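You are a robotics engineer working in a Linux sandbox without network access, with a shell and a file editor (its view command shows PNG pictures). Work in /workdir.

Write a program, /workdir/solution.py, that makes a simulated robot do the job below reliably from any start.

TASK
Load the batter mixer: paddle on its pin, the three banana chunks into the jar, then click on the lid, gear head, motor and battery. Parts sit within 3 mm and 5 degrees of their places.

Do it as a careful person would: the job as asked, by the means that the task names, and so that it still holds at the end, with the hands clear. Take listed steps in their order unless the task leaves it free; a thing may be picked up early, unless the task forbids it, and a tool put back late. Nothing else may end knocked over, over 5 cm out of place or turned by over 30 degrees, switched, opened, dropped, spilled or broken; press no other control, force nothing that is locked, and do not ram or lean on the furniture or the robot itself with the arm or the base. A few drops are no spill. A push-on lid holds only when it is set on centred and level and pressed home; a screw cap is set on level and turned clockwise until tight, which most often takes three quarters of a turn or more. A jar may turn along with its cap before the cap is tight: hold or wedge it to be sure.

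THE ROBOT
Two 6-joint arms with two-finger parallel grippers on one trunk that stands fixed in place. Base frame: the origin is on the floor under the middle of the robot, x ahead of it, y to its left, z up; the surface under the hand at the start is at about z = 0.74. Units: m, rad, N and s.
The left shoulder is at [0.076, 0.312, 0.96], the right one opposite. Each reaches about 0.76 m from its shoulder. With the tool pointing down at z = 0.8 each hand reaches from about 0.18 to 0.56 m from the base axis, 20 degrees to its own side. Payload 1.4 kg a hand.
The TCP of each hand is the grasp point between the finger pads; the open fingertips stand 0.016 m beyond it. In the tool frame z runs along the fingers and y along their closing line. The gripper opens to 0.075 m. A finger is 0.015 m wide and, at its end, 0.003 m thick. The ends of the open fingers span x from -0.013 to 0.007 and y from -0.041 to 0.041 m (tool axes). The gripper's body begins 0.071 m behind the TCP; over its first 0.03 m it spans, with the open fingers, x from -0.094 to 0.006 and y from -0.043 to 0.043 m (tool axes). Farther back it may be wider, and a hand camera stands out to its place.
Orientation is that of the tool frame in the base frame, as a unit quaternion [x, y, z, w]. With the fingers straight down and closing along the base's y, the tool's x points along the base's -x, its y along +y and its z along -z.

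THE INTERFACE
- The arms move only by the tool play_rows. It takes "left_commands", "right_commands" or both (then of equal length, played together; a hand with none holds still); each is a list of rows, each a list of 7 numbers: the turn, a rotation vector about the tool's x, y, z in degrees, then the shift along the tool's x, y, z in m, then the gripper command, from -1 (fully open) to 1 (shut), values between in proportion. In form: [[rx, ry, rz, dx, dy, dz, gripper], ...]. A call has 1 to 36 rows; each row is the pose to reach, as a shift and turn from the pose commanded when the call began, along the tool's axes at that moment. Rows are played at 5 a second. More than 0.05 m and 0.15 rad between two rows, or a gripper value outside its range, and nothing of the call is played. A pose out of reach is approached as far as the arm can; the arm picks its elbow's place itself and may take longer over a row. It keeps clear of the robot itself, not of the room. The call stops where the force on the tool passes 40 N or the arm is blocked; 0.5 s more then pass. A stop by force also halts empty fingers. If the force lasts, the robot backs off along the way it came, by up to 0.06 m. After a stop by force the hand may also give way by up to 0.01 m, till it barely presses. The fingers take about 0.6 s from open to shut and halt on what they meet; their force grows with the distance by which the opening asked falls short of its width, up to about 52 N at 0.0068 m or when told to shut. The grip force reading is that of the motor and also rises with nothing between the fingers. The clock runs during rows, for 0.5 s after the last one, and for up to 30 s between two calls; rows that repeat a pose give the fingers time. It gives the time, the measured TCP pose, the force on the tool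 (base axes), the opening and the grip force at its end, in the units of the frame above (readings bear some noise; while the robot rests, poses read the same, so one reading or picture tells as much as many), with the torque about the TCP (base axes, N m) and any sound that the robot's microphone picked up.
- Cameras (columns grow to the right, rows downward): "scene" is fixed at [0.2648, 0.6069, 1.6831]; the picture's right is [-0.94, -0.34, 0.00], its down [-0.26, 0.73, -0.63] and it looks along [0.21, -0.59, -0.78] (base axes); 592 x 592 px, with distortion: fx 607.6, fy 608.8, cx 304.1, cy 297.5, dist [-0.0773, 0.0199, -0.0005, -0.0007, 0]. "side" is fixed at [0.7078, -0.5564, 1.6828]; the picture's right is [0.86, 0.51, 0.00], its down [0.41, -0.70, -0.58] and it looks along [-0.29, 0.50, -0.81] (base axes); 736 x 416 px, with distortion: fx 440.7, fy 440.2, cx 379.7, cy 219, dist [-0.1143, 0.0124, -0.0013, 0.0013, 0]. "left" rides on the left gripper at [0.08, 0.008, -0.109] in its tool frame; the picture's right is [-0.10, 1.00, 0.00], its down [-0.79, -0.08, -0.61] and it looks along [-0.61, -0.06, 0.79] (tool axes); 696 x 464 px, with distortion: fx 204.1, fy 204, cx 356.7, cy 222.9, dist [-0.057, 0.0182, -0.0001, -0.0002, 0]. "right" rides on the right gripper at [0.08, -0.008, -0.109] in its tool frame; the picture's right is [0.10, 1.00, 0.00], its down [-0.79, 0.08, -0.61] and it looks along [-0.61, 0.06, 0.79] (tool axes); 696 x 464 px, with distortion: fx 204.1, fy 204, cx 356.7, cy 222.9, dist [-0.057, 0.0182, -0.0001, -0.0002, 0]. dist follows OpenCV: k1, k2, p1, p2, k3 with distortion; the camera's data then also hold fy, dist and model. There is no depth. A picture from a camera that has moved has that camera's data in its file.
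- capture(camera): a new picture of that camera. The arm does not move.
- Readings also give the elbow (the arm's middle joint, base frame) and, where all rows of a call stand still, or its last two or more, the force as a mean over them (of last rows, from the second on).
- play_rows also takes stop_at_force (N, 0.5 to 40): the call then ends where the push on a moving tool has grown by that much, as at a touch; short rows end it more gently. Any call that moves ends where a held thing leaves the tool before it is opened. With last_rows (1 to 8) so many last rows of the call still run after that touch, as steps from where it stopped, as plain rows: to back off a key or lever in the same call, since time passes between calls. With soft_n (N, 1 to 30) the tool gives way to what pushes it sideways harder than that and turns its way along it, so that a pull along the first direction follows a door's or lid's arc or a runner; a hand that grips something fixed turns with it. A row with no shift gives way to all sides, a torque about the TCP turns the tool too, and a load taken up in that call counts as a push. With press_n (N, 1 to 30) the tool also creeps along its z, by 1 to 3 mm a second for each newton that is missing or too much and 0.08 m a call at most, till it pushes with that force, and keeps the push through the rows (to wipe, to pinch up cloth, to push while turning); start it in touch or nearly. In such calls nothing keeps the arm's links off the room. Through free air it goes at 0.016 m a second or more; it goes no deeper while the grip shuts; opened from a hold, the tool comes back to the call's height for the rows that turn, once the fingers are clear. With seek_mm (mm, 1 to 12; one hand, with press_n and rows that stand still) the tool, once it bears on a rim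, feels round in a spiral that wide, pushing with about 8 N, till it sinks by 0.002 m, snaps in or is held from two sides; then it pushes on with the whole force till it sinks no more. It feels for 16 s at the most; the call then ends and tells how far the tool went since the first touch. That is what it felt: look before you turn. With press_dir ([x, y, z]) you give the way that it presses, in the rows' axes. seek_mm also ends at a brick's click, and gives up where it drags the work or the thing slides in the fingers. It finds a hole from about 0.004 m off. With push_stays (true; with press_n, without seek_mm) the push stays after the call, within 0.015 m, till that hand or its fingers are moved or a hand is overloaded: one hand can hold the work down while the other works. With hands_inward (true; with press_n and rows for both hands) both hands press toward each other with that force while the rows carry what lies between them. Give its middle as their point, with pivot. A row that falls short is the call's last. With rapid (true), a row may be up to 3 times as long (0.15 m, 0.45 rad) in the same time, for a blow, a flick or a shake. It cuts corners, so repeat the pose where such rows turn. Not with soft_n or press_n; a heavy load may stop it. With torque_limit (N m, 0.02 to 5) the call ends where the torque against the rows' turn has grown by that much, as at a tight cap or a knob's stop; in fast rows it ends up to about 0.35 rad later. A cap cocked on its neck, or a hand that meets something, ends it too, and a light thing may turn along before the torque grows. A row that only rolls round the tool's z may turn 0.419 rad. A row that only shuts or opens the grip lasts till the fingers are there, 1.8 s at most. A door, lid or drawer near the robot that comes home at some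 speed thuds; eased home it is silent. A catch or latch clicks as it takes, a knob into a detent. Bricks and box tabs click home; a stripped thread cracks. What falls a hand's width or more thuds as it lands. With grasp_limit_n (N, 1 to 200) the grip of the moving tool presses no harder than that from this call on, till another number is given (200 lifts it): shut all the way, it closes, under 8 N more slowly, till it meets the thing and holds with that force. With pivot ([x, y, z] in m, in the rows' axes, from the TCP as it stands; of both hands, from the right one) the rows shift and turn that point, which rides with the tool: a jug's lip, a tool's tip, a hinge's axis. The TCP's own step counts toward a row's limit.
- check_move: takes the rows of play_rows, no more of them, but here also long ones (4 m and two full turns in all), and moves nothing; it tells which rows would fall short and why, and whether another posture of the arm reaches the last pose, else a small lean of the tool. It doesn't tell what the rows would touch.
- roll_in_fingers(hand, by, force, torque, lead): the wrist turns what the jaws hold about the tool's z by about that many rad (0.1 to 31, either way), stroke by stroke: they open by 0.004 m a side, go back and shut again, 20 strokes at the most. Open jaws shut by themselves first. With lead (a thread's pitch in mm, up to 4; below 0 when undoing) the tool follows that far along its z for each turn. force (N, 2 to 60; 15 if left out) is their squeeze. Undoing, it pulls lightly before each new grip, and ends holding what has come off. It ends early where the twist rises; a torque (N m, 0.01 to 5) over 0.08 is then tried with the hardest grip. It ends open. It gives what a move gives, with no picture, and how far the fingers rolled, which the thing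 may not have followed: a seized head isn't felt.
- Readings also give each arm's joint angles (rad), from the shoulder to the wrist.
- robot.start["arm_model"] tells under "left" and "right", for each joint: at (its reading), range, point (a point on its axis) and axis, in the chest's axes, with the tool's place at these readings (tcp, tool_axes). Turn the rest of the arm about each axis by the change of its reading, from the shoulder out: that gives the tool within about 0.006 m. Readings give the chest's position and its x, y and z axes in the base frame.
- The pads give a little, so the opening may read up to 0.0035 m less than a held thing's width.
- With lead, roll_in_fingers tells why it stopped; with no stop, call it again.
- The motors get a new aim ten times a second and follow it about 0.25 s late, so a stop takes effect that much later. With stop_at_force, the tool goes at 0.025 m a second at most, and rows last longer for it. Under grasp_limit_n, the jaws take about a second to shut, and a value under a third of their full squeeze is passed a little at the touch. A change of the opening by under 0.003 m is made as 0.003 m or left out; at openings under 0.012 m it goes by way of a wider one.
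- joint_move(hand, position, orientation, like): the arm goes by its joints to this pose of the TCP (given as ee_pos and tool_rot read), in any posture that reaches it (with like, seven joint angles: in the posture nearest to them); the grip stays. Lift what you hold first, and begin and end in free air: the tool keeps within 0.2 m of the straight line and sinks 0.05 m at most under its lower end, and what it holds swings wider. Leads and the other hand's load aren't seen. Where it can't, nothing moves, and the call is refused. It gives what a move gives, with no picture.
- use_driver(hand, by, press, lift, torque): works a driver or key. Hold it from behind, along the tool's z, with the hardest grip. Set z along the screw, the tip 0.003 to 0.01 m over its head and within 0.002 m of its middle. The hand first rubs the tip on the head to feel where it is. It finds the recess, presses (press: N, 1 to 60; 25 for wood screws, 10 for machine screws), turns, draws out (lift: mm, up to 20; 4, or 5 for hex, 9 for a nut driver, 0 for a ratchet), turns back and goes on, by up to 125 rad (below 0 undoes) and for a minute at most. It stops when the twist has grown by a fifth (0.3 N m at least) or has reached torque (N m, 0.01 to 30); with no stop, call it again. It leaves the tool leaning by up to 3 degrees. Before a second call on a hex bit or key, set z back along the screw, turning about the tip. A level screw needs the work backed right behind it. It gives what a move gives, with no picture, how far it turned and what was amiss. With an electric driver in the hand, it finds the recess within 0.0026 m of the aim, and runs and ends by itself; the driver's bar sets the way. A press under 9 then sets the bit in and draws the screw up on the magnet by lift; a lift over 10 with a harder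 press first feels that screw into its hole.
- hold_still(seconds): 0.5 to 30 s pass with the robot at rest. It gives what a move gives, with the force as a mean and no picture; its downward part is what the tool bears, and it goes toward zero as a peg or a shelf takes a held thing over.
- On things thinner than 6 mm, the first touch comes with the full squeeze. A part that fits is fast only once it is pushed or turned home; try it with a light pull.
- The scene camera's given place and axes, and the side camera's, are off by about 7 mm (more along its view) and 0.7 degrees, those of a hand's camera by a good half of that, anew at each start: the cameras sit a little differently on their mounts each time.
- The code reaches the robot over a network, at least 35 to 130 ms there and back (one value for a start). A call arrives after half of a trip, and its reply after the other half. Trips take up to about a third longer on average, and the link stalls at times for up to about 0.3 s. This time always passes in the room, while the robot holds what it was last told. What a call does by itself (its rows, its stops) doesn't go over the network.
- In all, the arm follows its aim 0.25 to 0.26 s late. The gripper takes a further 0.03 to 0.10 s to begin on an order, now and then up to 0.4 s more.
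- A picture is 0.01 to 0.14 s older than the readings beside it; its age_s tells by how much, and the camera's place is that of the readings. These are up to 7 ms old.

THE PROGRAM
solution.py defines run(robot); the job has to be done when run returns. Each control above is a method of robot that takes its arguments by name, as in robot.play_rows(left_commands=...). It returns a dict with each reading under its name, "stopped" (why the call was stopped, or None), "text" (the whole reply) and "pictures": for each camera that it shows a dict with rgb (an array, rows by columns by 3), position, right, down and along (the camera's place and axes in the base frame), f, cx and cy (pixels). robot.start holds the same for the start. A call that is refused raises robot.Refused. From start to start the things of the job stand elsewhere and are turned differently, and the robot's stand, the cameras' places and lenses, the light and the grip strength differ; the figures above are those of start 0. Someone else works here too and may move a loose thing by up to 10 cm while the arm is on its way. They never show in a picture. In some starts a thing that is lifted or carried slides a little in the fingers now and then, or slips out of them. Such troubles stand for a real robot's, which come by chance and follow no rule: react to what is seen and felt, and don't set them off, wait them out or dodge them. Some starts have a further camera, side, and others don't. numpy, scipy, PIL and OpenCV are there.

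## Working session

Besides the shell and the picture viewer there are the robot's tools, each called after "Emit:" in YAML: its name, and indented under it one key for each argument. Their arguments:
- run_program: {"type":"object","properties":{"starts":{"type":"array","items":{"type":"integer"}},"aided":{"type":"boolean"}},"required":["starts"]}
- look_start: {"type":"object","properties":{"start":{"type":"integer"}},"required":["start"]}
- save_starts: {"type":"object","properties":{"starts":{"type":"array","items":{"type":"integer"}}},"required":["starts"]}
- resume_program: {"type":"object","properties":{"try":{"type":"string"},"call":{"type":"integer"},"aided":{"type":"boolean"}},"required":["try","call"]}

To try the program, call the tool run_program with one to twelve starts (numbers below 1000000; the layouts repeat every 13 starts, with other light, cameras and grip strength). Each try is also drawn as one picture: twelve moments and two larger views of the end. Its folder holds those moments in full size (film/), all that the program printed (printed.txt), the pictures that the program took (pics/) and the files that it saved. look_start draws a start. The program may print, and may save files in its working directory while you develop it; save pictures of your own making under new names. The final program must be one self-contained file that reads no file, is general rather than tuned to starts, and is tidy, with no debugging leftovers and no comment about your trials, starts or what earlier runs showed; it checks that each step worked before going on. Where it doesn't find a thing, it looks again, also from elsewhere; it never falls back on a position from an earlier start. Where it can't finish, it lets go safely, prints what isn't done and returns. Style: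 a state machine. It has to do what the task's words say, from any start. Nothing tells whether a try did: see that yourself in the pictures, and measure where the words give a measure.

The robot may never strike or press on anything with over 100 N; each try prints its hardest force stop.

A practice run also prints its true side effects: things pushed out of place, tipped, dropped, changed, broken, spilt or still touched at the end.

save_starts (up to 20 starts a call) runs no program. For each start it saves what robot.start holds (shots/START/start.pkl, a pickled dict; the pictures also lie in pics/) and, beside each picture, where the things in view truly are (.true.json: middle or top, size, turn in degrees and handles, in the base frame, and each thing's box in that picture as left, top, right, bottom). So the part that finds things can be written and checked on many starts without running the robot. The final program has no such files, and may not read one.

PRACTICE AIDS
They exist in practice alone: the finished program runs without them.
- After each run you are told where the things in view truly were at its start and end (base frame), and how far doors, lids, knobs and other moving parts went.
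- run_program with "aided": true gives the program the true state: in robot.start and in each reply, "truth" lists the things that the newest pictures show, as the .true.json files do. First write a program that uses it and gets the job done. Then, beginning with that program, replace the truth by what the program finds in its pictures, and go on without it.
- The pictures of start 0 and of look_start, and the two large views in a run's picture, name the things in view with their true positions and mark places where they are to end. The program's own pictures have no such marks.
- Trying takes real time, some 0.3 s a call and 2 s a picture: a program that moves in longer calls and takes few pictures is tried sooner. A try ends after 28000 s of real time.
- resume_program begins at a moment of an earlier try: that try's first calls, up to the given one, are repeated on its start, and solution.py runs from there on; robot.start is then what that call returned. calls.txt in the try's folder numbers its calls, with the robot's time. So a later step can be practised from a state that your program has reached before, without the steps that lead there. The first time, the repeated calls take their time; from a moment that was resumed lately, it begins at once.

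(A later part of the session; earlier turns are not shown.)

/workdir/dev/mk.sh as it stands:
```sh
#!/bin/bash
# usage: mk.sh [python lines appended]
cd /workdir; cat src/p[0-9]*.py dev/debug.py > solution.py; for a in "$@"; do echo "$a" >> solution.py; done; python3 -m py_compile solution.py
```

View /workdir/runs/043_start5228/film.png

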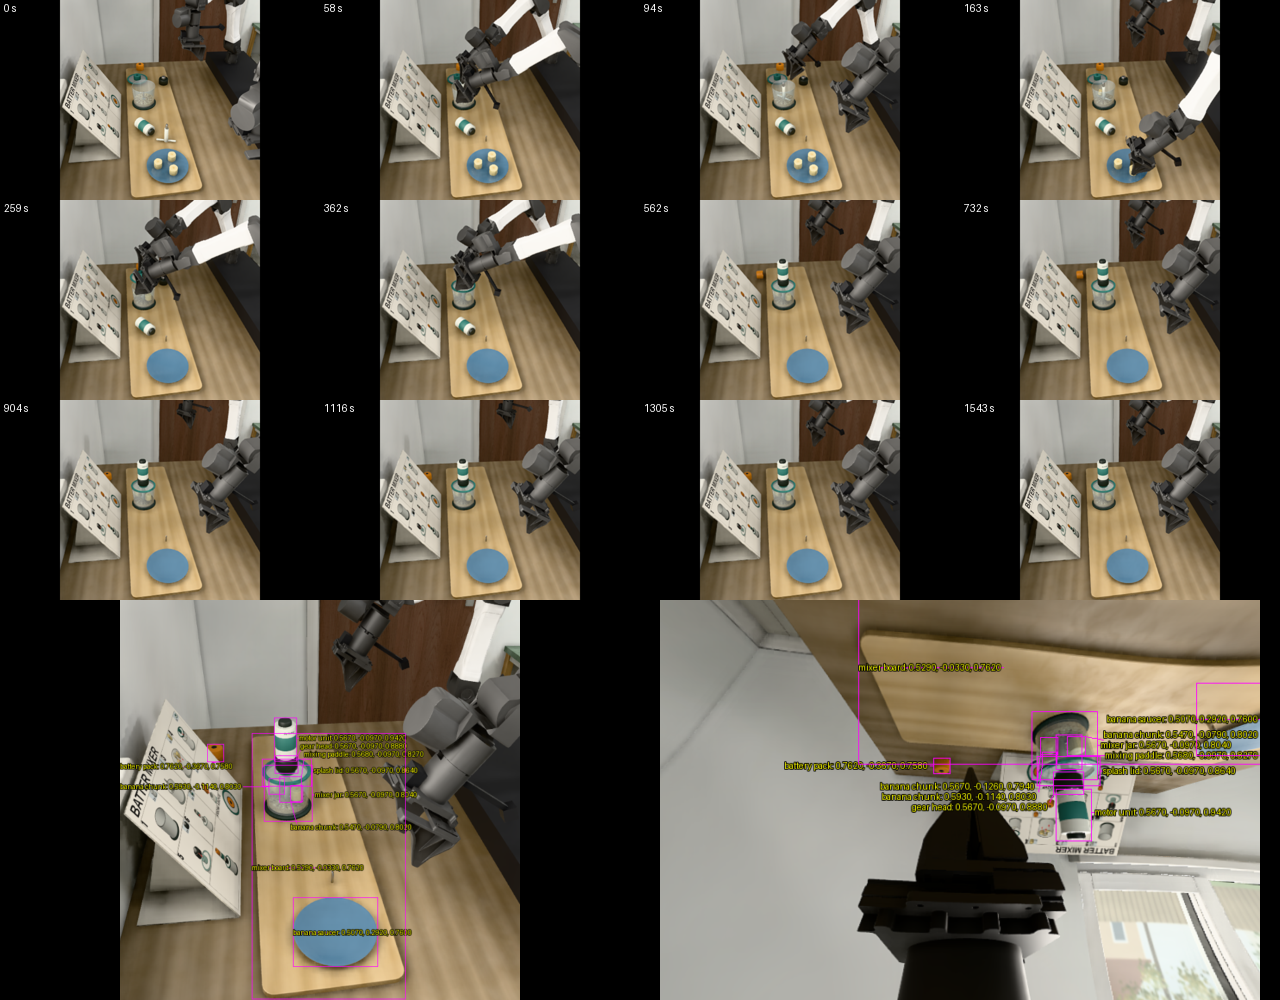

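View /workdir/runs/043_start5284/film.png

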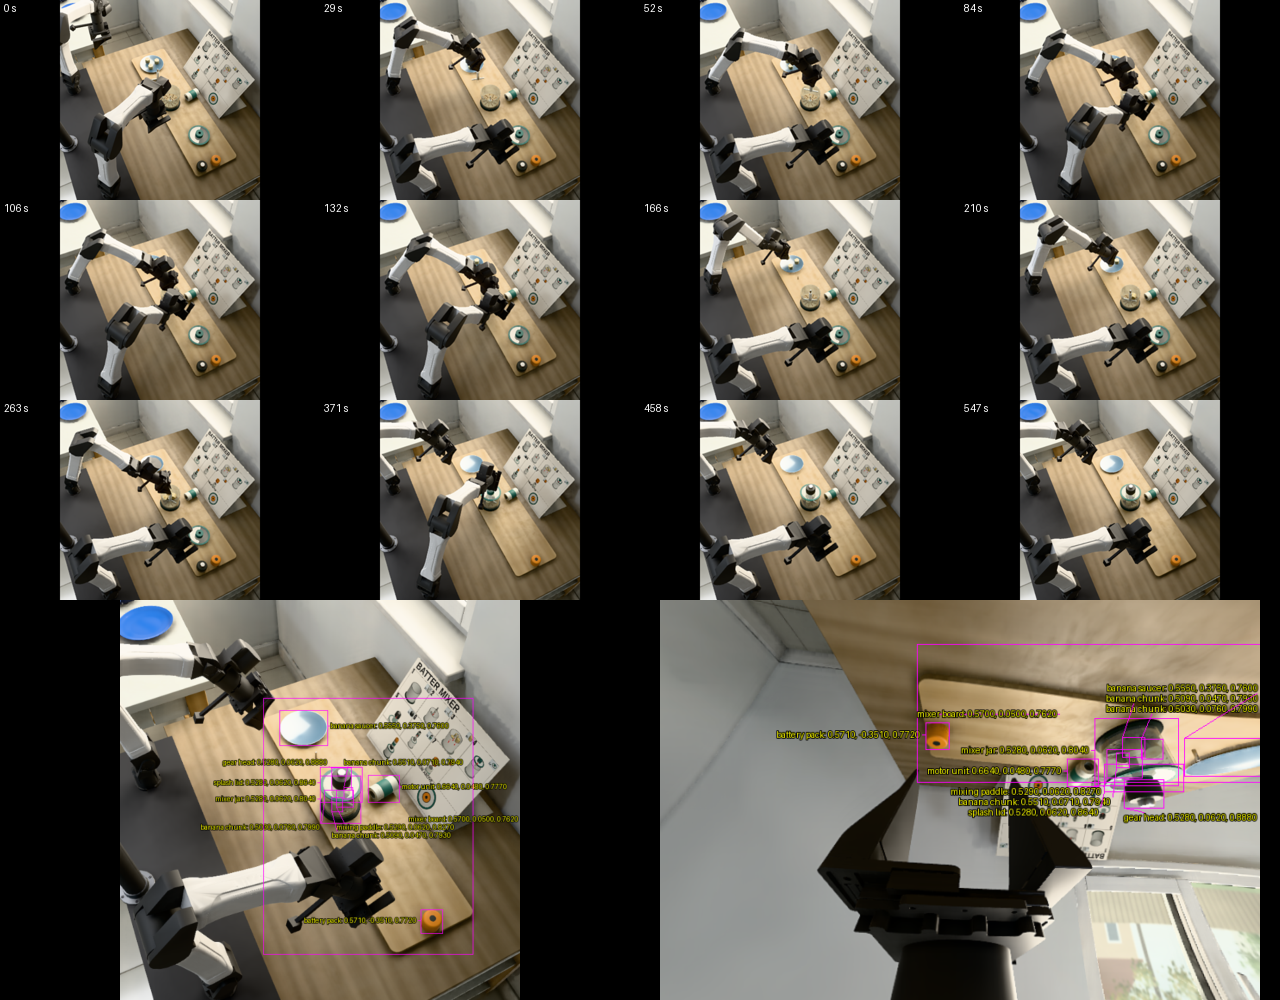

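```bash
cd /workdir; cat src/p5_plan.py
```

```text
# ---------------------------------------------------------------- planning

OTHER = {"left": "right", "right": "left"}
SPINS = np.array([pose(rz(angle)) for angle in np.arange(36) * 10 * DEG])
HAND_CORNERS = {side: np.vstack([PALM.corners, CUFF.corners, CAMERA_CASE[side].corners]) for side in SIDES}
DETOURS = np.pad([(-0.15, 0, 0), (-0.3, 0.1, 0.1), (-0.3, 0.3, 0), (-0.55, 0.25, 0.2), (-0.6, 0.6, -0.1),
                  (-0.9, 0.6, 0.2), (0, -0.3, 0.3), (0, -0.6, 0.6)], ((0, 0), (1, 2)))
ROOMY_LOW, ROOMY_HIGH = np.array([[-1.3, -1.43, 0.52, -1.43, 0.44, -1.96], [1.3, 1.95, 2.85, 1.43, 2.7, 1.96]])
LEAFLET_FOOT, LEAFLET_LEAN, LEAFLET_HALF_WIDTH = 0.135, 0.35, 0.36
LEAST_REACH = 0.22
STAGING_COST, ROLLING_COST, CRAMPED = 2.0, 0.3, 9.0
HOVER, ABOVE, JAR_SHIFT = 4 * MM, 30 * MM, 38 * MM
STAGING_SPOTS = [(x, y, z) for x, z in ((-0.19, TABLE_TOP - BOARD_TOP), (-0.05, 0)) for y in np.arange(-4, 5) * 0.085]

Pick = namedtuple("Pick", "cost side grasp opening staged")


def lookout(side, inward, reach, height, tilt):
    """Joint angles with the hand swung in toward the robot's middle and leaning forward, both by degrees."""
    heading = SIDES[side] * inward * DEG
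    place = shoulder(side) * [1, 1, 0] + [reach * np.cos(heading), reach * np.sin(heading), height]
    return solve_joints(side, pose(leaning(heading, tilt * DEG), place))


PARKED = {side: lookout(side, 0, 0.33, 0.97, 32) for side in SIDES}


def strain(q):
    """How awkward postures are; without end where they leave no room for corrections."""
    roomy = ((q > ROOMY_LOW) & (q < ROOMY_HIGH)).all(axis=-1)
    cost = (3 * np.maximum(abs(q[..., 0]) - 0.8, 0) ** 2 + 10 * np.maximum(1.0 - q[..., 2], 0) ** 2
            + 2 * np.maximum(q[..., 2] - 2.3, 0) ** 2 + 0.6 * (q[..., 4] - np.pi / 2) ** 2 + 0.15 * q[..., 5] ** 2)
    return np.where(roomy, cost, np.inf)


def crowding(slack):
    cost = 0.4 * np.maximum(1 - slack / (5 * MM), 0) ** 2 + np.maximum(-slack / MM, 0)
    return np.where(slack > -7 * MM, cost, np.inf)


class Room:
    """What one arm has to keep clear of, at some opening and perhaps with a thing in hand."""

    def __init__(self, scene, side, width, skip=(), others=None, close=()):
        self.side, self.width, self.board, self.table = side, width, inverse(scene.board), scene.table
        tool = scene.tools[side]
        things = [thing for thing in scene.things() if thing not in skip]
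        held = [apply(thing.local, thing.shape.skin) for thing in things if thing.parent is tool]
        self.load = held[0] if held else np.zeros((0, 3))
        self.things = [(thing.shape, inverse(thing.pose()), apply(thing.pose(), thing.shape.skin), thing.middle(),
                        0 if thing.kind is SAUCER or thing in close else 5 * MM)
                       for thing in things if thing.parent is not tool]
        other = scene.tools[OTHER[side]]
        others = [other.true_joints()] if others is None else others
        self.blocks = [(block, inverse(T), apply(T, block.middle))
                       for q in others for block, T in arm_blocks(other.side, q, OPENING)]
        self.leaflet = max([LEAFLET_FOOT] + [apply(self.board, each[2])[:, 0].max() for each in self.things])
        fingers = [apply(place, block.corners) for block, place in gripper_blocks(width)[:4]]
        self.tips = np.vstack(fingers + [HAND_CORNERS[side]])

    def floor_slack(self, points, margins):
        local = apply(self.board, points)
        before = self.leaflet + LEAFLET_LEAN * local[..., 2] - local[..., 0] + 10 * MM
        beside = np.maximum(abs(local[..., 1]) - LEAFLET_HALF_WIDTH, 0)
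        gaps = [points[..., 2] - TABLE_TOP, BOARD.distance(local), before + beside, PLINTH.distance(points),
                CABINET.distance(local - [0, self.table, 0])]
        return (np.min(gaps, axis=0) - margins).min(axis=-1)

    def rough_slack(self, tools):
        """Room between the hand and the furniture, board or leaflet, for many tool poses at once."""
        points = np.einsum("nij,kj->nki", tools[:, :3, :3], self.tips) + tools[:, None, :3, 3]
        return self.floor_slack(points, 0.04 * np.linalg.norm(self.tips, axis=1))

    def slack(self, q):
        """Room to spare round the arm, beyond a margin that grows with the distance from the fingers."""
        T, blocks = forward(self.side, q), arm_blocks(self.side, q, self.width)
        points = np.vstack([apply(place, block.points) for block, place in blocks] + [apply(T, self.load)])
        margins = np.minimum(0.04 * np.linalg.norm(points - T[:3, 3], axis=1), 15 * MM)
        reach = np.hypot(*(T[:3, 3] - shoulder(self.side))[:2])
        slack = min(self.floor_slack(points, margins), reach - LEAST_REACH, 40 * MM)
        for shape, back, skin, middle, berth in self.things:
            near = np.linalg.norm(points - middle, axis=1) < 0.08 + max(shape.height / 2, 0.05)
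            if near.any():
                gaps = [block.distance(apply(inverse(place), skin)).min() - margin * MM
                        for (block, place), margin in zip(blocks, (0, 1, 0, 1, 3, 4, 4))]
                gaps.append((shape.distance(apply(back, points[near])) - margins[near]).min())
                slack = min(slack, min(gaps) - berth)
        for block, back, middle in self.blocks:
            near = np.linalg.norm(points - middle, axis=1) < block.span + 0.07
            if near.any():
                slack = min(slack, block.distance(apply(back, points[near])).min() - 25 * MM)
        return slack

    def rough_cost(self, ways, extra=0.0):
        """For rows of tool poses, what it costs to reach all of a row, leaving the things aside."""
        cost = np.zeros(ways.shape[:-3]) + extra
        for stage in range(ways.shape[-3]):
            left = np.isfinite(cost)
            cost[left] += strain(solve_joints(self.side, ways[left, stage])) / ways.shape[-3]
        left = np.isfinite(cost)
        cost[left] += crowding(self.rough_slack(ways[left, 0]))
        return cost

    def choose(self, ways, extra=0.0, checks=(), tries=150):
        """Of rows of tool poses, the cheapest whose poses are all clear: (cost, index), or (inf, None).

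        The checks give further costs for a row's index, and are asked only where it matters.
        """
        rough, best = self.rough_cost(ways, extra), (np.inf, None)
        for i in np.argsort(rough)[:tries]:
            if rough[i] >= best[0]:
                break
            cost = rough[i]
            for q in solve_joints(self.side, ways[i]):
                if cost < best[0]:
                    cost += 0.5 * crowding(self.slack(q))
            for check in checks:
                if cost < best[0]:
                    cost += check(i)
            best = min(best, (cost, i), key=lambda each: each[0])
        return best

    def toll(self, start, T):
        """Nothing if there is a free way from some joint angles to a tool pose, else without end."""
        return 0 if self.route(start, solve_joints(self.side, T)) else np.inf

    def route(self, start, goal):
        """Joint waypoints to a goal that keep clear of everything, or None."""
        return self.route_with(18 * MM, start, goal) or self.route_with(8 * MM, start, goal)

    def route_with(self, berth, start, goal):
        ends = [(forward(self.side, q)[:3, 3], min(self.slack(q), berth) - 2 * MM) for q in (start, goal)]

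        def clear(a, b):
            points = np.linspace(a, b, int(2.5 * steps_between(self.side, a, b)) + 2)[1:]
            for q in points[np.argsort(np.arange(len(points)) % 4)]:
                place = forward(self.side, q)[:3, 3]
                if self.slack(q) < min(berth, *(slack + 0.1 * np.linalg.norm(place - end) for end, slack in ends)):
                    return False
            return True

        def detours(q, moves):
            points = np.clip(q + moves, JOINT_LOW + 0.1, JOINT_HIGH - 0.1)
            return [q] + [point for point in points if clear(q, point)]

        if clear(start, goal):
            return [goal]
        shuffle = np.random.default_rng(0).normal
        varied = [DETOURS * shuffle(1, 0.3, DETOURS.shape) + shuffle(0, 0.2, DETOURS.shape) for _ in range(4)]
        for moves in (DETOURS, *varied):
            pairs = sorted(itertools.product(detours(start, moves), detours(goal, moves)),
                           key=lambda pair: abs(pair[0] - start).sum() + abs(pair[1] - goal).sum())
            for a, b in pairs[1:]:
                if clear(a, b):
                    return [a, b, goal]
        return None


def access(scene, side, tools):
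    """A check of tool poses by their index: whether the arm can get there as things stand now."""
    room, start = Room(scene, side, scene.widths[side]), scene.tools[side].true_joints()
    return lambda i: room.toll(start, tools[i])


def stand_off(tools):
    """Where the hand looks from before it reaches for a thing."""
    return shifted(tools, 22 * MM * UP - 55 * MM * tools[..., :3, 2])


def lift_height(kind):
    return 50 * MM if kind is PADDLE else 35 * MM


def picking(tools, kind):
    """For tool poses at a thing, all the poses that the hand goes through to take it up."""
    before = stand_off(tools)
    return np.stack([tools, (tools + before) / 2, before, lifted(tools, lift_height(kind))], axis=-3)


def clear_height(kind):
    """How far over its seat a part is well clear of the jar and of what is on it."""
    return JAR.shape.height - kind.seat + ABOVE / 2 if kind is PADDLE else kind.travel + ABOVE


def seating(tools, kind):
    return np.stack([tools, lifted(tools, clear_height(kind))], axis=-3)


def grasps(kind):
    """Tool poses in a thing's frame, closing across its axis, each with how little it is liked."""
    options = [(pose(leaning(0, lean * DEG), UP * height) @ pose(p=-UP * short * MM),
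                0.15 * rank + 0.06 * short + 0.15 * ((abs(lean) - 40) / 30) ** 2)
               for lean in range(-75, 151, 5)
               for rank, height in enumerate(kind.grip_heights) for short in (0, 5, 10)]
    return np.array([grasp for grasp, _ in options]), np.array([cost for _, cost in options])


def turns_from(T, tools):
    """The angles by which tool poses are turned from one pose."""
    return np.arccos(np.clip((np.einsum("nij,ij->n", tools[:, :3, :3], T[:3, :3]) - 1) / 2, -1, 1))


def fit_to_press(grasp, leeway):
    """Whether the tool leans so that it can press the thing home and its camera can watch."""
    return abs(np.arctan2(-grasp[2, 0], -grasp[2, 2]) - 47.5 * DEG) < 27.5 * DEG + leeway and abs(grasp[2, 1]) < 0.1


class Planner:
    """Finds how to hold a thing so that it can be fitted, if need be after setting it down another way."""

    def __init__(self, scene, thing):
        self.scene, self.thing, self.kind = scene, thing, thing.kind
        self.grasps, self.liking = grasps(self.kind)
        self.rooms = {side: Room(scene, side, self.kind.opening, [thing], [PARKED[OTHER[side]]], scene.things(JAR))
                      for side in SIDES}
        self.seat = scene.one(JAR).pose() @ pose(p=UP * self.kind.seat)
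        self.fitting = {side: np.array([self.fitting_cost(side, grasp) for grasp in self.grasps]) for side in SIDES}
        self.stages = None

    def fitting_cost(self, side, grasp):
        if self.kind is CHUNK:
            return 0.0 if np.isfinite(self.rooms[side].rough_cost(self.over_jar(side)[:, None])).any() else np.inf
        if not fit_to_press(grasp, 1 * DEG):
            return np.inf
        return 2 * self.rooms[side].choose(seating(self.seat @ SPINS @ grasp, self.kind), tries=3)[0]

    def over_jar(self, side):
        place = apply(self.seat, UP * (JAR.shape.height + 50 * MM))
        return np.array([pose(leaning(bearing(side, place), tilt * DEG), place) for tilt in (30, 50, 65)])

    def staging_places(self):
        """Free poses on the board or before it, each with what it costs to go on from there."""
        if self.stages is None:
            lying = [rz(angle) @ ry(90 * DEG) @ rz(90 * DEG) for angle in np.arange(12) * 30 * DEG]
            turns = lying * (self.kind is not LID) + [np.eye(3)] * (self.kind is not PADDLE)
            spots = [spot for spot in apply(self.scene.board, STAGING_SPOTS) if all(
                np.hypot(*(spot - thing.middle())[:2]) > thing.shape.radius + 0.08 for thing in self.scene.things())]
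            skin, height = self.kind.shape.skin, self.kind.shape.height
            places = np.array([pose(R, spot - R[:, 2] * height / 2 * [1, 1, 0] - UP * (skin @ R[2]).min())
                               for spot in spots for R in turns])
            onward = np.full(len(places), np.inf)
            for side in SIDES:
                total = self.liking + self.fitting[side]
                costs = (total[i] + self.staging_costs(side, places, self.grasps[i]).min(axis=1)
                         for i in np.argsort(total)[:np.isfinite(total).sum()])
                for cost in itertools.islice((each for each in costs if np.isfinite(each).any()), 12):
                    onward = np.minimum(onward, cost)
            onward += ROLLING_COST * (places[:, 2, 2] < 0.5)
            self.stages = places[np.isfinite(onward)], onward[np.isfinite(onward)]
        return self.stages

    def staging_costs(self, side, places, grasp):
        return self.rooms[side].rough_cost(picking(places[:, None] @ SPINS @ grasp, self.kind)[:, :, ::2])

    def holds(self):
        """Tool poses round the thing as it rests, with each one's grasp and how far it is off square."""
        T = self.thing.pose()
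        lying = abs(T[2, 2]) < 0.5
        if lying:
            T = T @ pose(rz(np.arctan2(T[2, 1], T[2, 0])))
        tools = (T @ SPINS @ self.grasps[:, None]).reshape(-1, 4, 4)
        grasp = np.repeat(np.arange(len(self.grasps)), len(SPINS))
        keep = (tools[:, 2, 2] < -0.2) & (abs(tools[:, 2, 1]) < 0.55)
        skews = np.repeat([0, -10, 10, -20, 20, -27, 27] if lying else [0], keep.sum())
        tools, grasp = np.resize(tools[keep], (len(skews), 4, 4)), np.resize(grasp[keep], len(skews))
        for skew in set(skews):
            tools[skews == skew, :3, :3] = rz(skew * DEG) @ tools[skews == skew, :3, :3]
        return tools, grasp, abs(skews)

    def pick(self, hand=None, like=None, unlike=()):
        """The cheapest way to take the thing up, or None.

        If given, it is with that hand and turned much like one tool pose, and rather unlike some others.
        """
        (tools, grasp, skews), options = self.holds(), []
        if hand:
            alike = turns_from(like, tools) < 13 * DEG
            tools, grasp, skews = tools[alike], grasp[alike], skews[alike]
        ways, dislike = picking(tools, self.kind), self.liking[grasp]
        for T in unlike:
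            if np.linalg.norm(T[:3, 3] - self.thing.middle()) < 50 * MM:
                dislike = dislike + np.maximum(1 - turns_from(T, tools) / (35 * DEG), 0)
        for staged, side in itertools.product((False, True), [hand] if hand else SIDES):
            if staged and (any(each.cost < STAGING_COST for each in options) or not len(self.staging_places()[0])):
                break
            opening = OPENING if staged and self.kind.grip_radius > 20 * MM else self.kind.opening
            room = Room(self.scene, side, opening, others=[PARKED[OTHER[side]]], close=[self.thing])
            checks = [] if hand else [lambda i: room.toll(PARKED[side], ways[i, 2])]
            if staged:
                (places, onward), known = self.staging_places(), {}

                def later(i):
                    if grasp[i] not in known:
                        setting_down = self.staging_costs(side, places, self.grasps[grasp[i]]).min(axis=1)
                        known[grasp[i]] = (setting_down + onward).min()
                    return known[grasp[i]] - onward.min()

                costs = STAGING_COST + onward.min() + dislike + 0.04 * skews
                cost, index = room.choose(ways, costs, [later, *checks], 1500)
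            else:
                costs = np.where(skews, np.inf, dislike + self.fitting[side][grasp])
                cost, index = room.choose(ways, costs, checks, 600)
            if index is not None:
                options.append(Pick(cost, side, inverse(self.thing.pose()) @ tools[index], opening, staged))
        return min(options, key=lambda each: each.cost, default=None)

    def seat_pose(self, side):
        """The pose of the tool with the held thing on its seat, or None if this hold will not do."""
        grasp = inverse(self.thing.local)
        ways = seating(self.seat @ SPINS @ grasp, self.kind)
        cost, index = self.rooms[side].choose(ways, checks=[access(self.scene, side, ways[:, -1])])
        return ways[index, 0] if cost < 6 and fit_to_press(grasp, 10 * DEG) else None

    def stage_pose(self, side):
        """The pose of the tool with the held thing set down for a better grasp, or None."""
        places, onward = self.staging_places()
        if not len(places):
            return None
        places = places[:, None] @ SPINS
        lowest = (places[..., 2, :3] @ self.kind.shape.skin.T).min(axis=2)
        places, rise = places.reshape(-1, 4, 4), (lowest[:, :1] - lowest).ravel()
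        ways = picking(lifted(places, rise[:, None]) @ inverse(self.thing.local), self.kind)
        costs = np.repeat(onward, len(SPINS)) + rise / (10 * MM)
        index = self.rooms[side].choose(ways, costs, [access(self.scene, side, ways[:, -1])])[1]
        return None if index is None else ways[index, 0]


def jar_shift(scene, thing, cost):
    """A small shift of the jar on the board that makes a thing much cheaper to take up, or None."""
    jar = scene.one(JAR)
    start, away, best = jar.local, unit((jar.middle() - thing.middle()) * [1, 1, 0]), None
    for angle in (0, 30, -30, 60, -60, 90, -90):
        shift = rz(angle * DEG) @ away * JAR_SHIFT
        jar.local = shifted(start, shift)
        gaps = [np.hypot(*(jar.middle() - other.middle())[:2]) - other.shape.radius
                for other in scene.things() if other is not jar]
        if scene.over_board(jar.middle()) > 42 * MM and min(gaps) > JAR.shape.radius + 15 * MM:
            pick = Planner(scene, thing).pick()
            if pick and pick.cost < min(cost, CRAMPED):
                cost, best = pick.cost, shift
    jar.local = start
    return best


def drop_pose(scene, side, chunk, taken):
    """A low tool pose from which a chunk falls into the jar away from the paddle and from earlier chunks."""
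    jar, room = scene.one(JAR).pose(), Room(scene, side, 2 * CHUNK.grip_radius + 6 * MM, close=scene.things(JAR))
    in_hand, heading = apply(chunk.local, UP * CHUNK.shape.height / 2), bearing(side, jar[:3, 3])
    tools, costs = [], []
    for around, depth, swing, tilt in itertools.product(range(0, 360, 20), (30, 20, 10, 0), (-30, 0, 30),
                                                        range(15, 70, 10)):
        spot = rz(around * DEG) @ [29 * MM, 0, JAR.shape.height - depth * MM]
        R = leaning(heading + swing * DEG, tilt * DEG)
        tools.append(pose(R, apply(jar, spot) - R @ in_hand))
        overlap = sum(max(0, 1 - np.hypot(*(spot - each)[:2]) / (40 * MM)) for each in taken)
        costs.append(0.025 * (30 - depth) + 3 * overlap)
    tools = np.array(tools)
    ways = np.stack([lifted(tools, height * MM) for height in (0, 20, 65)], axis=1)
    index = room.choose(ways, np.array(costs), [access(scene, side, ways[:, -1])], 500)[1]
    return None if index is None else tools[index]


def vantage(scene, side, target, others, across, best_dip):
    """Joint angles from which a hand's camera sees a place from near by, clear of some postures of the other arm.

    It looks as nearly as it can at right angles to the direction `across`, and down by `best_dip` degrees.
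    """
    room, mount = Room(scene, side, OPENING, others=others), inverse(camera_mount(side))
    screens = [(block, inverse(T)) for block, T in arm_blocks(OTHER[side], others[0], 50 * MM)]
    ring = target + 20 * MM * SPINS[::6, :3, 0]
    cameras, costs = [], []
    for heading, dip, distance, aside in itertools.product(np.arange(-130, 131, 10) * DEG, (14, 26, 40),
                                                           (0.16, 0.19, 0.22, 0.26, 0.31), (-32, -16, 0, 16, 32)):
        sight = rz(heading) @ ry(dip * DEG)[:, 0]
        R = rz(heading + aside * DEG) @ ry((70 + dip) * DEG) @ rz(90 * DEG)
        cameras.append(pose(R, target - sight * distance))
        skew = max(abs(np.cross(unit(across * [1, 1, 0]), rz(heading)[:, 0])[2]), 0.1)
        costs.append(8 * distance / skew + 0.012 * abs(dip - best_dip) + 0.003 * abs(aside))

    def hidden(i):
        eye = cameras[i][:3, 3]
        return 2 * np.any([block.hides(apply(back, ring), apply(back, eye)) for block, back in screens], axis=0).mean()

    tools = np.array(cameras) @ mount
    index = room.choose(tools[:, None], np.array(costs), [hidden, access(scene, side, tools)], 600)[1]
    return None if index is None else solve_joints(side, tools[index])
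```

```bash
cd /workdir; ls runs/043_start5284 runs/043_start5228; ls runs/043_start5228/pics | wc -l; head -c 600 runs/043_start5228/calls.txt; echo; grep -n -i "left the tool\|stopped" runs/043_start*/calls.txt | cut -c1-220 | head -20; sed -n '/^class Scene/,$p' src/p3_vision.py
```

```text
runs/043_start5228:
calls.txt
film
film.png
pics
printed.txt
solution.py

runs/043_start5284:
calls.txt
film
film.png
pics
printed.txt
solution.py
612
1 0.8 s joint_move
2 3.4 s play_rows
3 4.3 s joint_move
4 6.9 s play_rows
5 7.0 s capture
6 7.2 s capture
7 17.3 s play_rows
8 21.5 s play_rows
9 21.6 s capture
10 26.2 s play_rows
11 27.2 s play_rows
12 28.2 s play_rows
13 29.2 s play_rows
14 30.3 s play_rows
15 31.3 s play_rows
16 31.4 s capture
17 32.6 s play_rows
18 34.8 s play_rows
19 34.9 s capture
20 41.6 s play_rows
21 41.7 s capture
22 41.9 s capture
23 43.4 s play_rows
24 46.9 s play_rows
25 48.3 s play_rows
26 49.3 s play_rows
27 50.4 s play_rows
28 52.8 s play_rows
29 53.8 s play_rows
30 54.0 s capture
31 54.1 s capture
32 56.0 s p
class Scene(Estimate):
    """The two tools with their cameras, the board, and the things found so far."""

    def __init__(self, joints):
        super().__init__()
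        self.tools = {side: self.add(ToolFrame(side, joints[side])) for side in SIDES}
        self.cameras = {side: self.add(Camera(self.tools[side], camera_mount(side))) for side in SIDES}
        self.widths = dict.fromkeys(SIDES, OPENING)
        self.board, self.table, self.mixer = None, 0, JAR.shape
        for side in SIDES:
            self.widen(self.tools[side], np.array([1, 1.2, 1.2, 1.8, 1.5, 1.8]) * DEG)
            self.loosen(self.cameras[side], 2.5 * MM, 0.45 * DEG)

    def things(self, kind=None):
        return [frame for frame in self.frames if isinstance(frame, Thing) and kind in (None, frame.kind)]

    def one(self, kind):
        return next(iter(self.things(kind)), None)

    def shape_of(self, kind):
        return self.mixer if kind is JAR else kind.shape

    def join(self, part):
        """Make a fitted part a piece of the jar's shape; of the paddle only the shaft, as it is free to turn."""
        self.remove(part)
        shape = part.shape.first if part.kind is PADDLE else part.shape
        self.mixer = self.one(JAR).shape = Joined(self.mixer, shape, pose(p=UP * part.kind.seat))

    def move(self, side, joints, width):
        """Take up new joint readings; play in the gears and sag make the offsets less certain."""
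        tool = self.tools[side]
        travel = abs(joints - tool.joints)
        self.widen(tool, np.minimum(0.5 * travel, 0.15 * DEG) + np.sqrt(travel.max()) * 0.4 * DEG)
        tool.joints, self.widths[side] = joints, width

    def arm_blocks(self, side):
        return arm_blocks(side, self.tools[side].true_joints(), self.widths[side])

    def screens(self, picture, but=None):
        """All that may stand between a camera and a thing."""
        screens = [(thing.shape, thing.pose()) for thing in self.things()
                   if thing is not but and thing.kind is not SAUCER]
        for side in SIDES:
            screens += self.arm_blocks(side)[:6 if picture.frame is self.cameras[side] else None]
        return [(shape, inverse(T)) for shape, T in screens]

    def align_camera(self, picture, side):
        return self.fit(picture, self.tools[side], finger_edges(self.widths[side]), enough=0.6)

    def refit(self, picture, thing, enough=None):
        """Fit a known thing to a picture. Returns how well it shows: 0 if not well enough, None if out of view."""
        enough, screens, saved = enough or thing.kind.enough, self.screens(picture, thing), self.save()
        quality = self.fit(picture, thing, thing.shape, screens, enough)
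        if quality is not None and quality < 0.7:
            first = self.save()
            self.restore(saved)
            second = self.fit(picture, thing, thing.shape, screens, enough, passed_over=1)
            if second > quality + 0.06:
                quality = second
            else:
                self.restore(first)
        thing.best_fit = max(thing.best_fit, quality or 0)
        return quality and quality * (quality >= enough)

    def over_board(self, point):
        """How far a point lies inside the board's outline; below zero outside."""
        return 1 if self.board is None else (BOARD_SIZE - abs(apply(inverse(self.board), point)[:2])).min()

    def over_table(self, places):
        """How far places, given by x and y, lie inside the table's side edges; below zero outside."""
        board = np.eye(4) if self.board is None else self.board
        return TABLE_HALF_WIDTH - abs((places - board[:2, 3]) @ board[:2, 1] - self.table)

    def set_down(self, kind, T):
        """Add a thing near a pose, resting on the surface there."""
        thing = self.add(Thing(kind, T, self.shape_of(kind)))
        inside, slope = self.over_board(thing.middle()), angle_between(T[:3, 2], UP)
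        leans = 10 * DEG < slope < 70 * DEG
        level = BOARD_TOP if inside > 0 else TABLE_TOP
        level += 5 * MM * (kind is CHUNK and inside > 0)
        doubt = 7 * MM if leans or abs(inside) < 20 * MM else 3 * MM if kind is CHUNK else 0.7 * MM
        thing.local = lifted(T, level - apply(T, kind.shape.skin)[:, 2].min())
        tilt = 12 * DEG if leans else 0.5 * DEG if slope < 10 * DEG and kind is not CHUNK else 1.5 * DEG
        self.loosen(thing, [15 * MM, 15 * MM, doubt], [tilt, tilt, 12 * DEG], thing.middle())
        return thing

    def find(self, pictures, kind, allowed, fallen=False, guesses=()):
        """Search pictures for one more thing of a kind, and add the likeliest."""
        others = [thing for thing in self.things() if thing.parent is None and thing.kind not in (SAUCER, PEG)]
        saved, fits, shape = self.save(), [], self.shape_of(kind)
        for picture in pictures:
            screens, eye = self.screens(picture), picture.frame.pose()[:2, 3]
            screens += [(JAR_FILLING, inverse(jar.pose())) for jar in self.things(JAR) if kind is CHUNK]

            def vacant(grid):
                free = allowed(grid) & (np.linalg.norm(grid - eye, axis=-1) < SIGHT) & (self.over_table(grid) > 0)
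                for other in others:
                    size = min(other.shape.radius, other.kind.patch[2] + 5 * MM)
                    free = free & (np.linalg.norm(grid - other.middle()[:2], axis=-1) > size + 0.5 * kind.patch[2])
                return free

            places = [*guesses, *propose(picture, kind, shape, screens, vacant, fallen)[:8]]
            places += [T @ pose(rx(np.pi), UP * 2 * kind.patch[0]) for T in places[:3] if abs(T[2, 2]) < 0.2]
            for rank, T in enumerate(places):
                thing = self.set_down(kind, T)
                thing.best_fit = self.fit(picture, thing, shape, screens, kind.enough) or 0
                if thing.best_fit >= kind.enough and (rank < len(guesses) or allowed(thing.middle()[:2])):
                    evidence = (thing.best_fit - 0.3) * len(Trace(picture, shape, thing.pose(), screens).pixels)
                    favour = 1.15 if rank < len(guesses) else 1.05 if T[2, 2] > 0.99 else 1
                    fits.append((evidence * favour, self.save()))
                self.restore(saved)
        if not fits:
            return None
        self.restore(max(fits, key=lambda each: each[0])[1])
        return self.frames[-1]

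    def find_again(self, pictures, thing, fallen=False):
        """Look for a thing anew where it was, then round there. What is found takes its place, if anything is."""
        saved, T, middle = self.save(), thing.pose(), thing.middle()
        self.remove(thing)
        found = (self.find(pictures, thing.kind, within(middle, 30 * MM), fallen, [T])
                 or self.find(pictures, thing.kind, within(middle, 130 * MM), fallen))
        if not found:
            self.restore(saved)
        return found

    def find_board(self, pictures):
        """Find the board by its flanks, which are lighter than the table, and by its ends and those of the table."""
        flanks = np.array([(x * BOARD_SIZE[0], y, 0, x, 0, 0) for x in (1, -1) for y in np.linspace(-0.3, 0.3, 40)])
        probes = flanks[:, :3] + np.array([-6, -14, -24, 6, 14, 24])[:, None, None] * MM * flanks[:, 3:]
        views = [(inverse(picture.frame.pose()), picture) for picture in pictures]

        def score(board):
            total = 0
            for to_camera, picture in views:
                pixels = picture.project(apply(to_camera @ board, probes))
                light = np.log(picture.sample(picture.smooth, pixels)[..., 1] + 6)
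                wood = (picture.paint_at(pixels[:3], WHITE) < 0.6) & picture.contains(pixels).all(axis=0)
                total += (np.tanh((light[:3] - light[3:]) / 0.25) * wood * (light[3:] > light[:3] - 1)).sum()
            return total

        def best_near(board, span, count):
            shares = itertools.product(np.linspace(-1, 1, count), repeat=2)
            return max((board @ pose(rz(a * span), (b * span, 0, 0)) for a, b in shares), key=score)

        board = best_near(pose(p=(0.53, 0, BOARD_TOP)), 0.12, 31)
        ends = [picture.steps_across(board) for picture in pictures]
        table = middle_between(*ends, TABLE_HALF_WIDTH, 0, 0.2)
        middle = middle_between(*ends, BOARD_SIZE[1], table, TABLE_HALF_WIDTH - BOARD_SIZE[1] - 30 * MM)
        self.board, self.table = best_near(board @ pose(p=(0, middle, 0)), 0.012, 9), table - middle
```

```bash
cd /workdir; dev/mk.sh
```

```text
(no output)
```

Emit:
run_program:
  starts: [5284,5228,5340,5326]
  aided: true

```text
start 5284: the program ran to its end; ended at 621 s after 435 calls; force stops 0; side effects: none; picture: runs/044_start5284/film.png
truly, at the start (base frame, m): mixer jar middle [0.528, 0.062, 0.804], turned -162.0 degrees; mixing paddle middle [0.54, 0.25, 0.8], turned -15.0 degrees; banana chunk middle [0.54, 0.406, 0.772], turned -90.0 degrees; banana chunk middle [0.535, 0.347, 0.772], turned -40.0 degrees; banana chunk middle [0.589, 0.372, 0.772], turned 10.0 degrees; splash lid middle [0.571, -0.191, 0.771], turned -69.0 degrees; gear head middle [0.495, -0.346, 0.776], turned -90.0 degrees; motor unit middle [0.665, 0.045, 0.777], turned 9.0 degrees; battery pack middle [0.571, -0.351, 0.772], turned -1.0 degrees; banana saucer middle [0.555, 0.375, 0.76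], turned -90.0 degrees; mixer board middle [0.57, 0.05, 0.762], turned -90.0 degrees
truly, at the end (base frame, m): mixer jar middle [0.53, 0.097, 0.804], turned -161.0 degrees; mixing paddle middle [0.53, 0.097, 0.827], turned -55.0 degrees; banana chunk middle [0.527, 0.069, 0.794], turned -53.0 degrees; banana chunk middle [0.504, 0.091, 0.794], turned -42.0 degrees; banana chunk middle [0.557, 0.092, 0.794], turned 32.0 degrees; splash lid middle [0.53, 0.097, 0.864], turned -46.0 degrees; gear head middle [0.53, 0.097, 0.888], turned -47.0 degrees; motor unit middle [0.53, 0.097, 0.942], turned 118.0 degrees; battery pack middle [0.53, 0.097, 0.994], turned 50.0 degrees; banana saucer middle [0.555, 0.375, 0.76], turned -90.0 degrees; mixer board middle [0.57, 0.05, 0.762], turned -90.0 degrees
The mixer is loaded and put together.
left to do 0 calls 435 real 1279

start 5228: the program ran to its end; ended at 567 s after 393 calls; force stops 0; side effects: none; picture: runs/044_start5228/film.png
truly, at the start (base frame, m): mixer jar middle [0.567, -0.097, 0.804], turned 83.0 degrees; mixing paddle middle [0.494, 0.166, 0.8], turned -14.0 degrees; banana chunk middle [0.491, 0.322, 0.772], turned -89.0 degrees; banana chunk middle [0.487, 0.263, 0.772], turned -39.0 degrees; banana chunk middle [0.541, 0.289, 0.772], turned 11.0 degrees; splash lid middle [0.591, -0.313, 0.771], turned -175.0 degrees; gear head middle [0.448, -0.267, 0.776], turned 14.0 degrees; motor unit middle [0.574, 0.101, 0.777], turned 130.0 degrees; battery pack middle [0.57, -0.439, 0.772], turned -109.0 degrees; mixer board middle [0.528, -0.033, 0.762], turned -89.0 degrees; banana saucer middle [0.507, 0.292, 0.76], turned -89.0 degrees
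truly, at the end (base frame, m): mixer jar middle [0.568, -0.097, 0.804], turned 83.0 degrees; mixing paddle middle [0.567, -0.097, 0.827], turned -45.0 degrees; banana chunk middle [0.545, -0.08, 0.802], turned -139.0 degrees; banana chunk middle [0.564, -0.124, 0.794], turned -64.0 degrees; banana chunk middle [0.593, -0.093, 0.794], turned 68.0 degrees; splash lid middle [0.568, -0.097, 0.864], turned -150.0 degrees; gear head middle [0.568, -0.097, 0.888], turned 26.0 degrees; motor unit middle [0.568, -0.097, 0.942], turned -152.0 degrees; battery pack middle [0.568, -0.097, 0.994], turned -62.0 degrees; banana saucer middle [0.507, 0.292, 0.76], turned -89.0 degrees; mixer board middle [0.529, -0.033, 0.762], turned -89.0 degrees
Setback: the banana chunk is not between the fingers
The mixer is loaded and put together.
left to do 0 calls 393 real 1137

start 5340: the program ran to its end; ended at 579 s after 462 calls; force stops 0; side effects: none; picture: runs/044_start5340/film.png
truly, at the start (base frame, m): mixer jar middle [0.557, 0.056, 0.804], turned 25.0 degrees; mixing paddle middle [0.532, 0.197, 0.8], turned -17.0 degrees; banana chunk middle [0.537, 0.353, 0.772], turned -92.0 degrees; banana chunk middle [0.53, 0.294, 0.772], turned -42.0 degrees; banana chunk middle [0.585, 0.317, 0.772], turned 8.0 degrees; splash lid middle [0.507, -0.304, 0.771], turned 26.0 degrees; gear head middle [0.65, -0.362, 0.776], turned -29.0 degrees; motor unit middle [0.531, -0.16, 0.777], turned -166.0 degrees; battery pack middle [0.527, -0.473, 0.763], turned -54.0 degrees; banana saucer middle [0.551, 0.321, 0.76], turned -92.0 degrees
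truly, at the end (base frame, m): mixer jar middle [0.559, 0.056, 0.804], turned 25.0 degrees; mixing paddle middle [0.559, 0.057, 0.827], turned -51.0 degrees; banana chunk middle [0.59, 0.05, 0.797], turned -120.0 degrees; banana chunk middle [0.532, 0.064, 0.798], turned -101.0 degrees; banana chunk middle [0.556, 0.029, 0.794], turned 43.0 degrees; splash lid middle [0.559, 0.056, 0.864], turned 66.0 degrees; gear head middle [0.559, 0.056, 0.888], turned 0.0 degrees; motor unit middle [0.559, 0.056, 0.942], turned 137.0 degrees; battery pack middle [0.559, 0.056, 0.994], turned -173.0 degrees; banana saucer middle [0.551, 0.321, 0.76], turned -92.0 degrees; mixer board middle [0.554, -0.004, 0.762], turned -92.0 degrees
The mixer is loaded and put together.
left to do 0 calls 462 real 1185

start 5326: the program ran to its end; ended at 519 s after 356 calls; force stops 0; side effects: none; picture: runs/044_start5326/film.png
truly, at the start (base frame, m): mixer jar middle [0.506, -0.036, 0.804], turned -117.0 degrees; mixing paddle middle [0.485, 0.147, 0.8], turned -16.0 degrees; banana chunk middle [0.489, 0.303, 0.772], turned -91.0 degrees; banana chunk middle [0.483, 0.245, 0.772], turned -41.0 degrees; banana chunk middle [0.537, 0.268, 0.772], turned 9.0 degrees; splash lid middle [0.448, -0.336, 0.771], turned -91.0 degrees; gear head middle [0.607, -0.423, 0.776], turned -174.0 degrees; motor unit middle [0.502, -0.162, 0.777], turned -155.0 degrees; battery pack middle [0.565, -0.313, 0.772], turned -133.0 degrees; banana saucer middle [0.503, 0.272, 0.76], turned -91.0 degrees
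truly, at the end (base frame, m): mixer jar middle [0.506, -0.036, 0.804], turned -117.0 degrees; mixing paddle middle [0.506, -0.036, 0.827], turned -42.0 degrees; banana chunk middle [0.478, -0.04, 0.794], turned 150.0 degrees; banana chunk middle [0.533, -0.03, 0.794], turned -105.0 degrees; banana chunk middle [0.51, -0.063, 0.794], turned -136.0 degrees; splash lid middle [0.506, -0.036, 0.864], turned -62.0 degrees; gear head middle [0.506, -0.036, 0.888], turned -134.0 degrees; motor unit middle [0.506, -0.036, 0.942], turned -12.0 degrees; battery pack middle [0.506, -0.036, 0.994], turned -105.0 degrees; banana saucer middle [0.503, 0.272, 0.76], turned -91.0 degrees; mixer board middle [0.51, -0.053, 0.762], turned -91.0 degrees
The mixer is loaded and put together.
left to do 0 calls 356 real 1098
```

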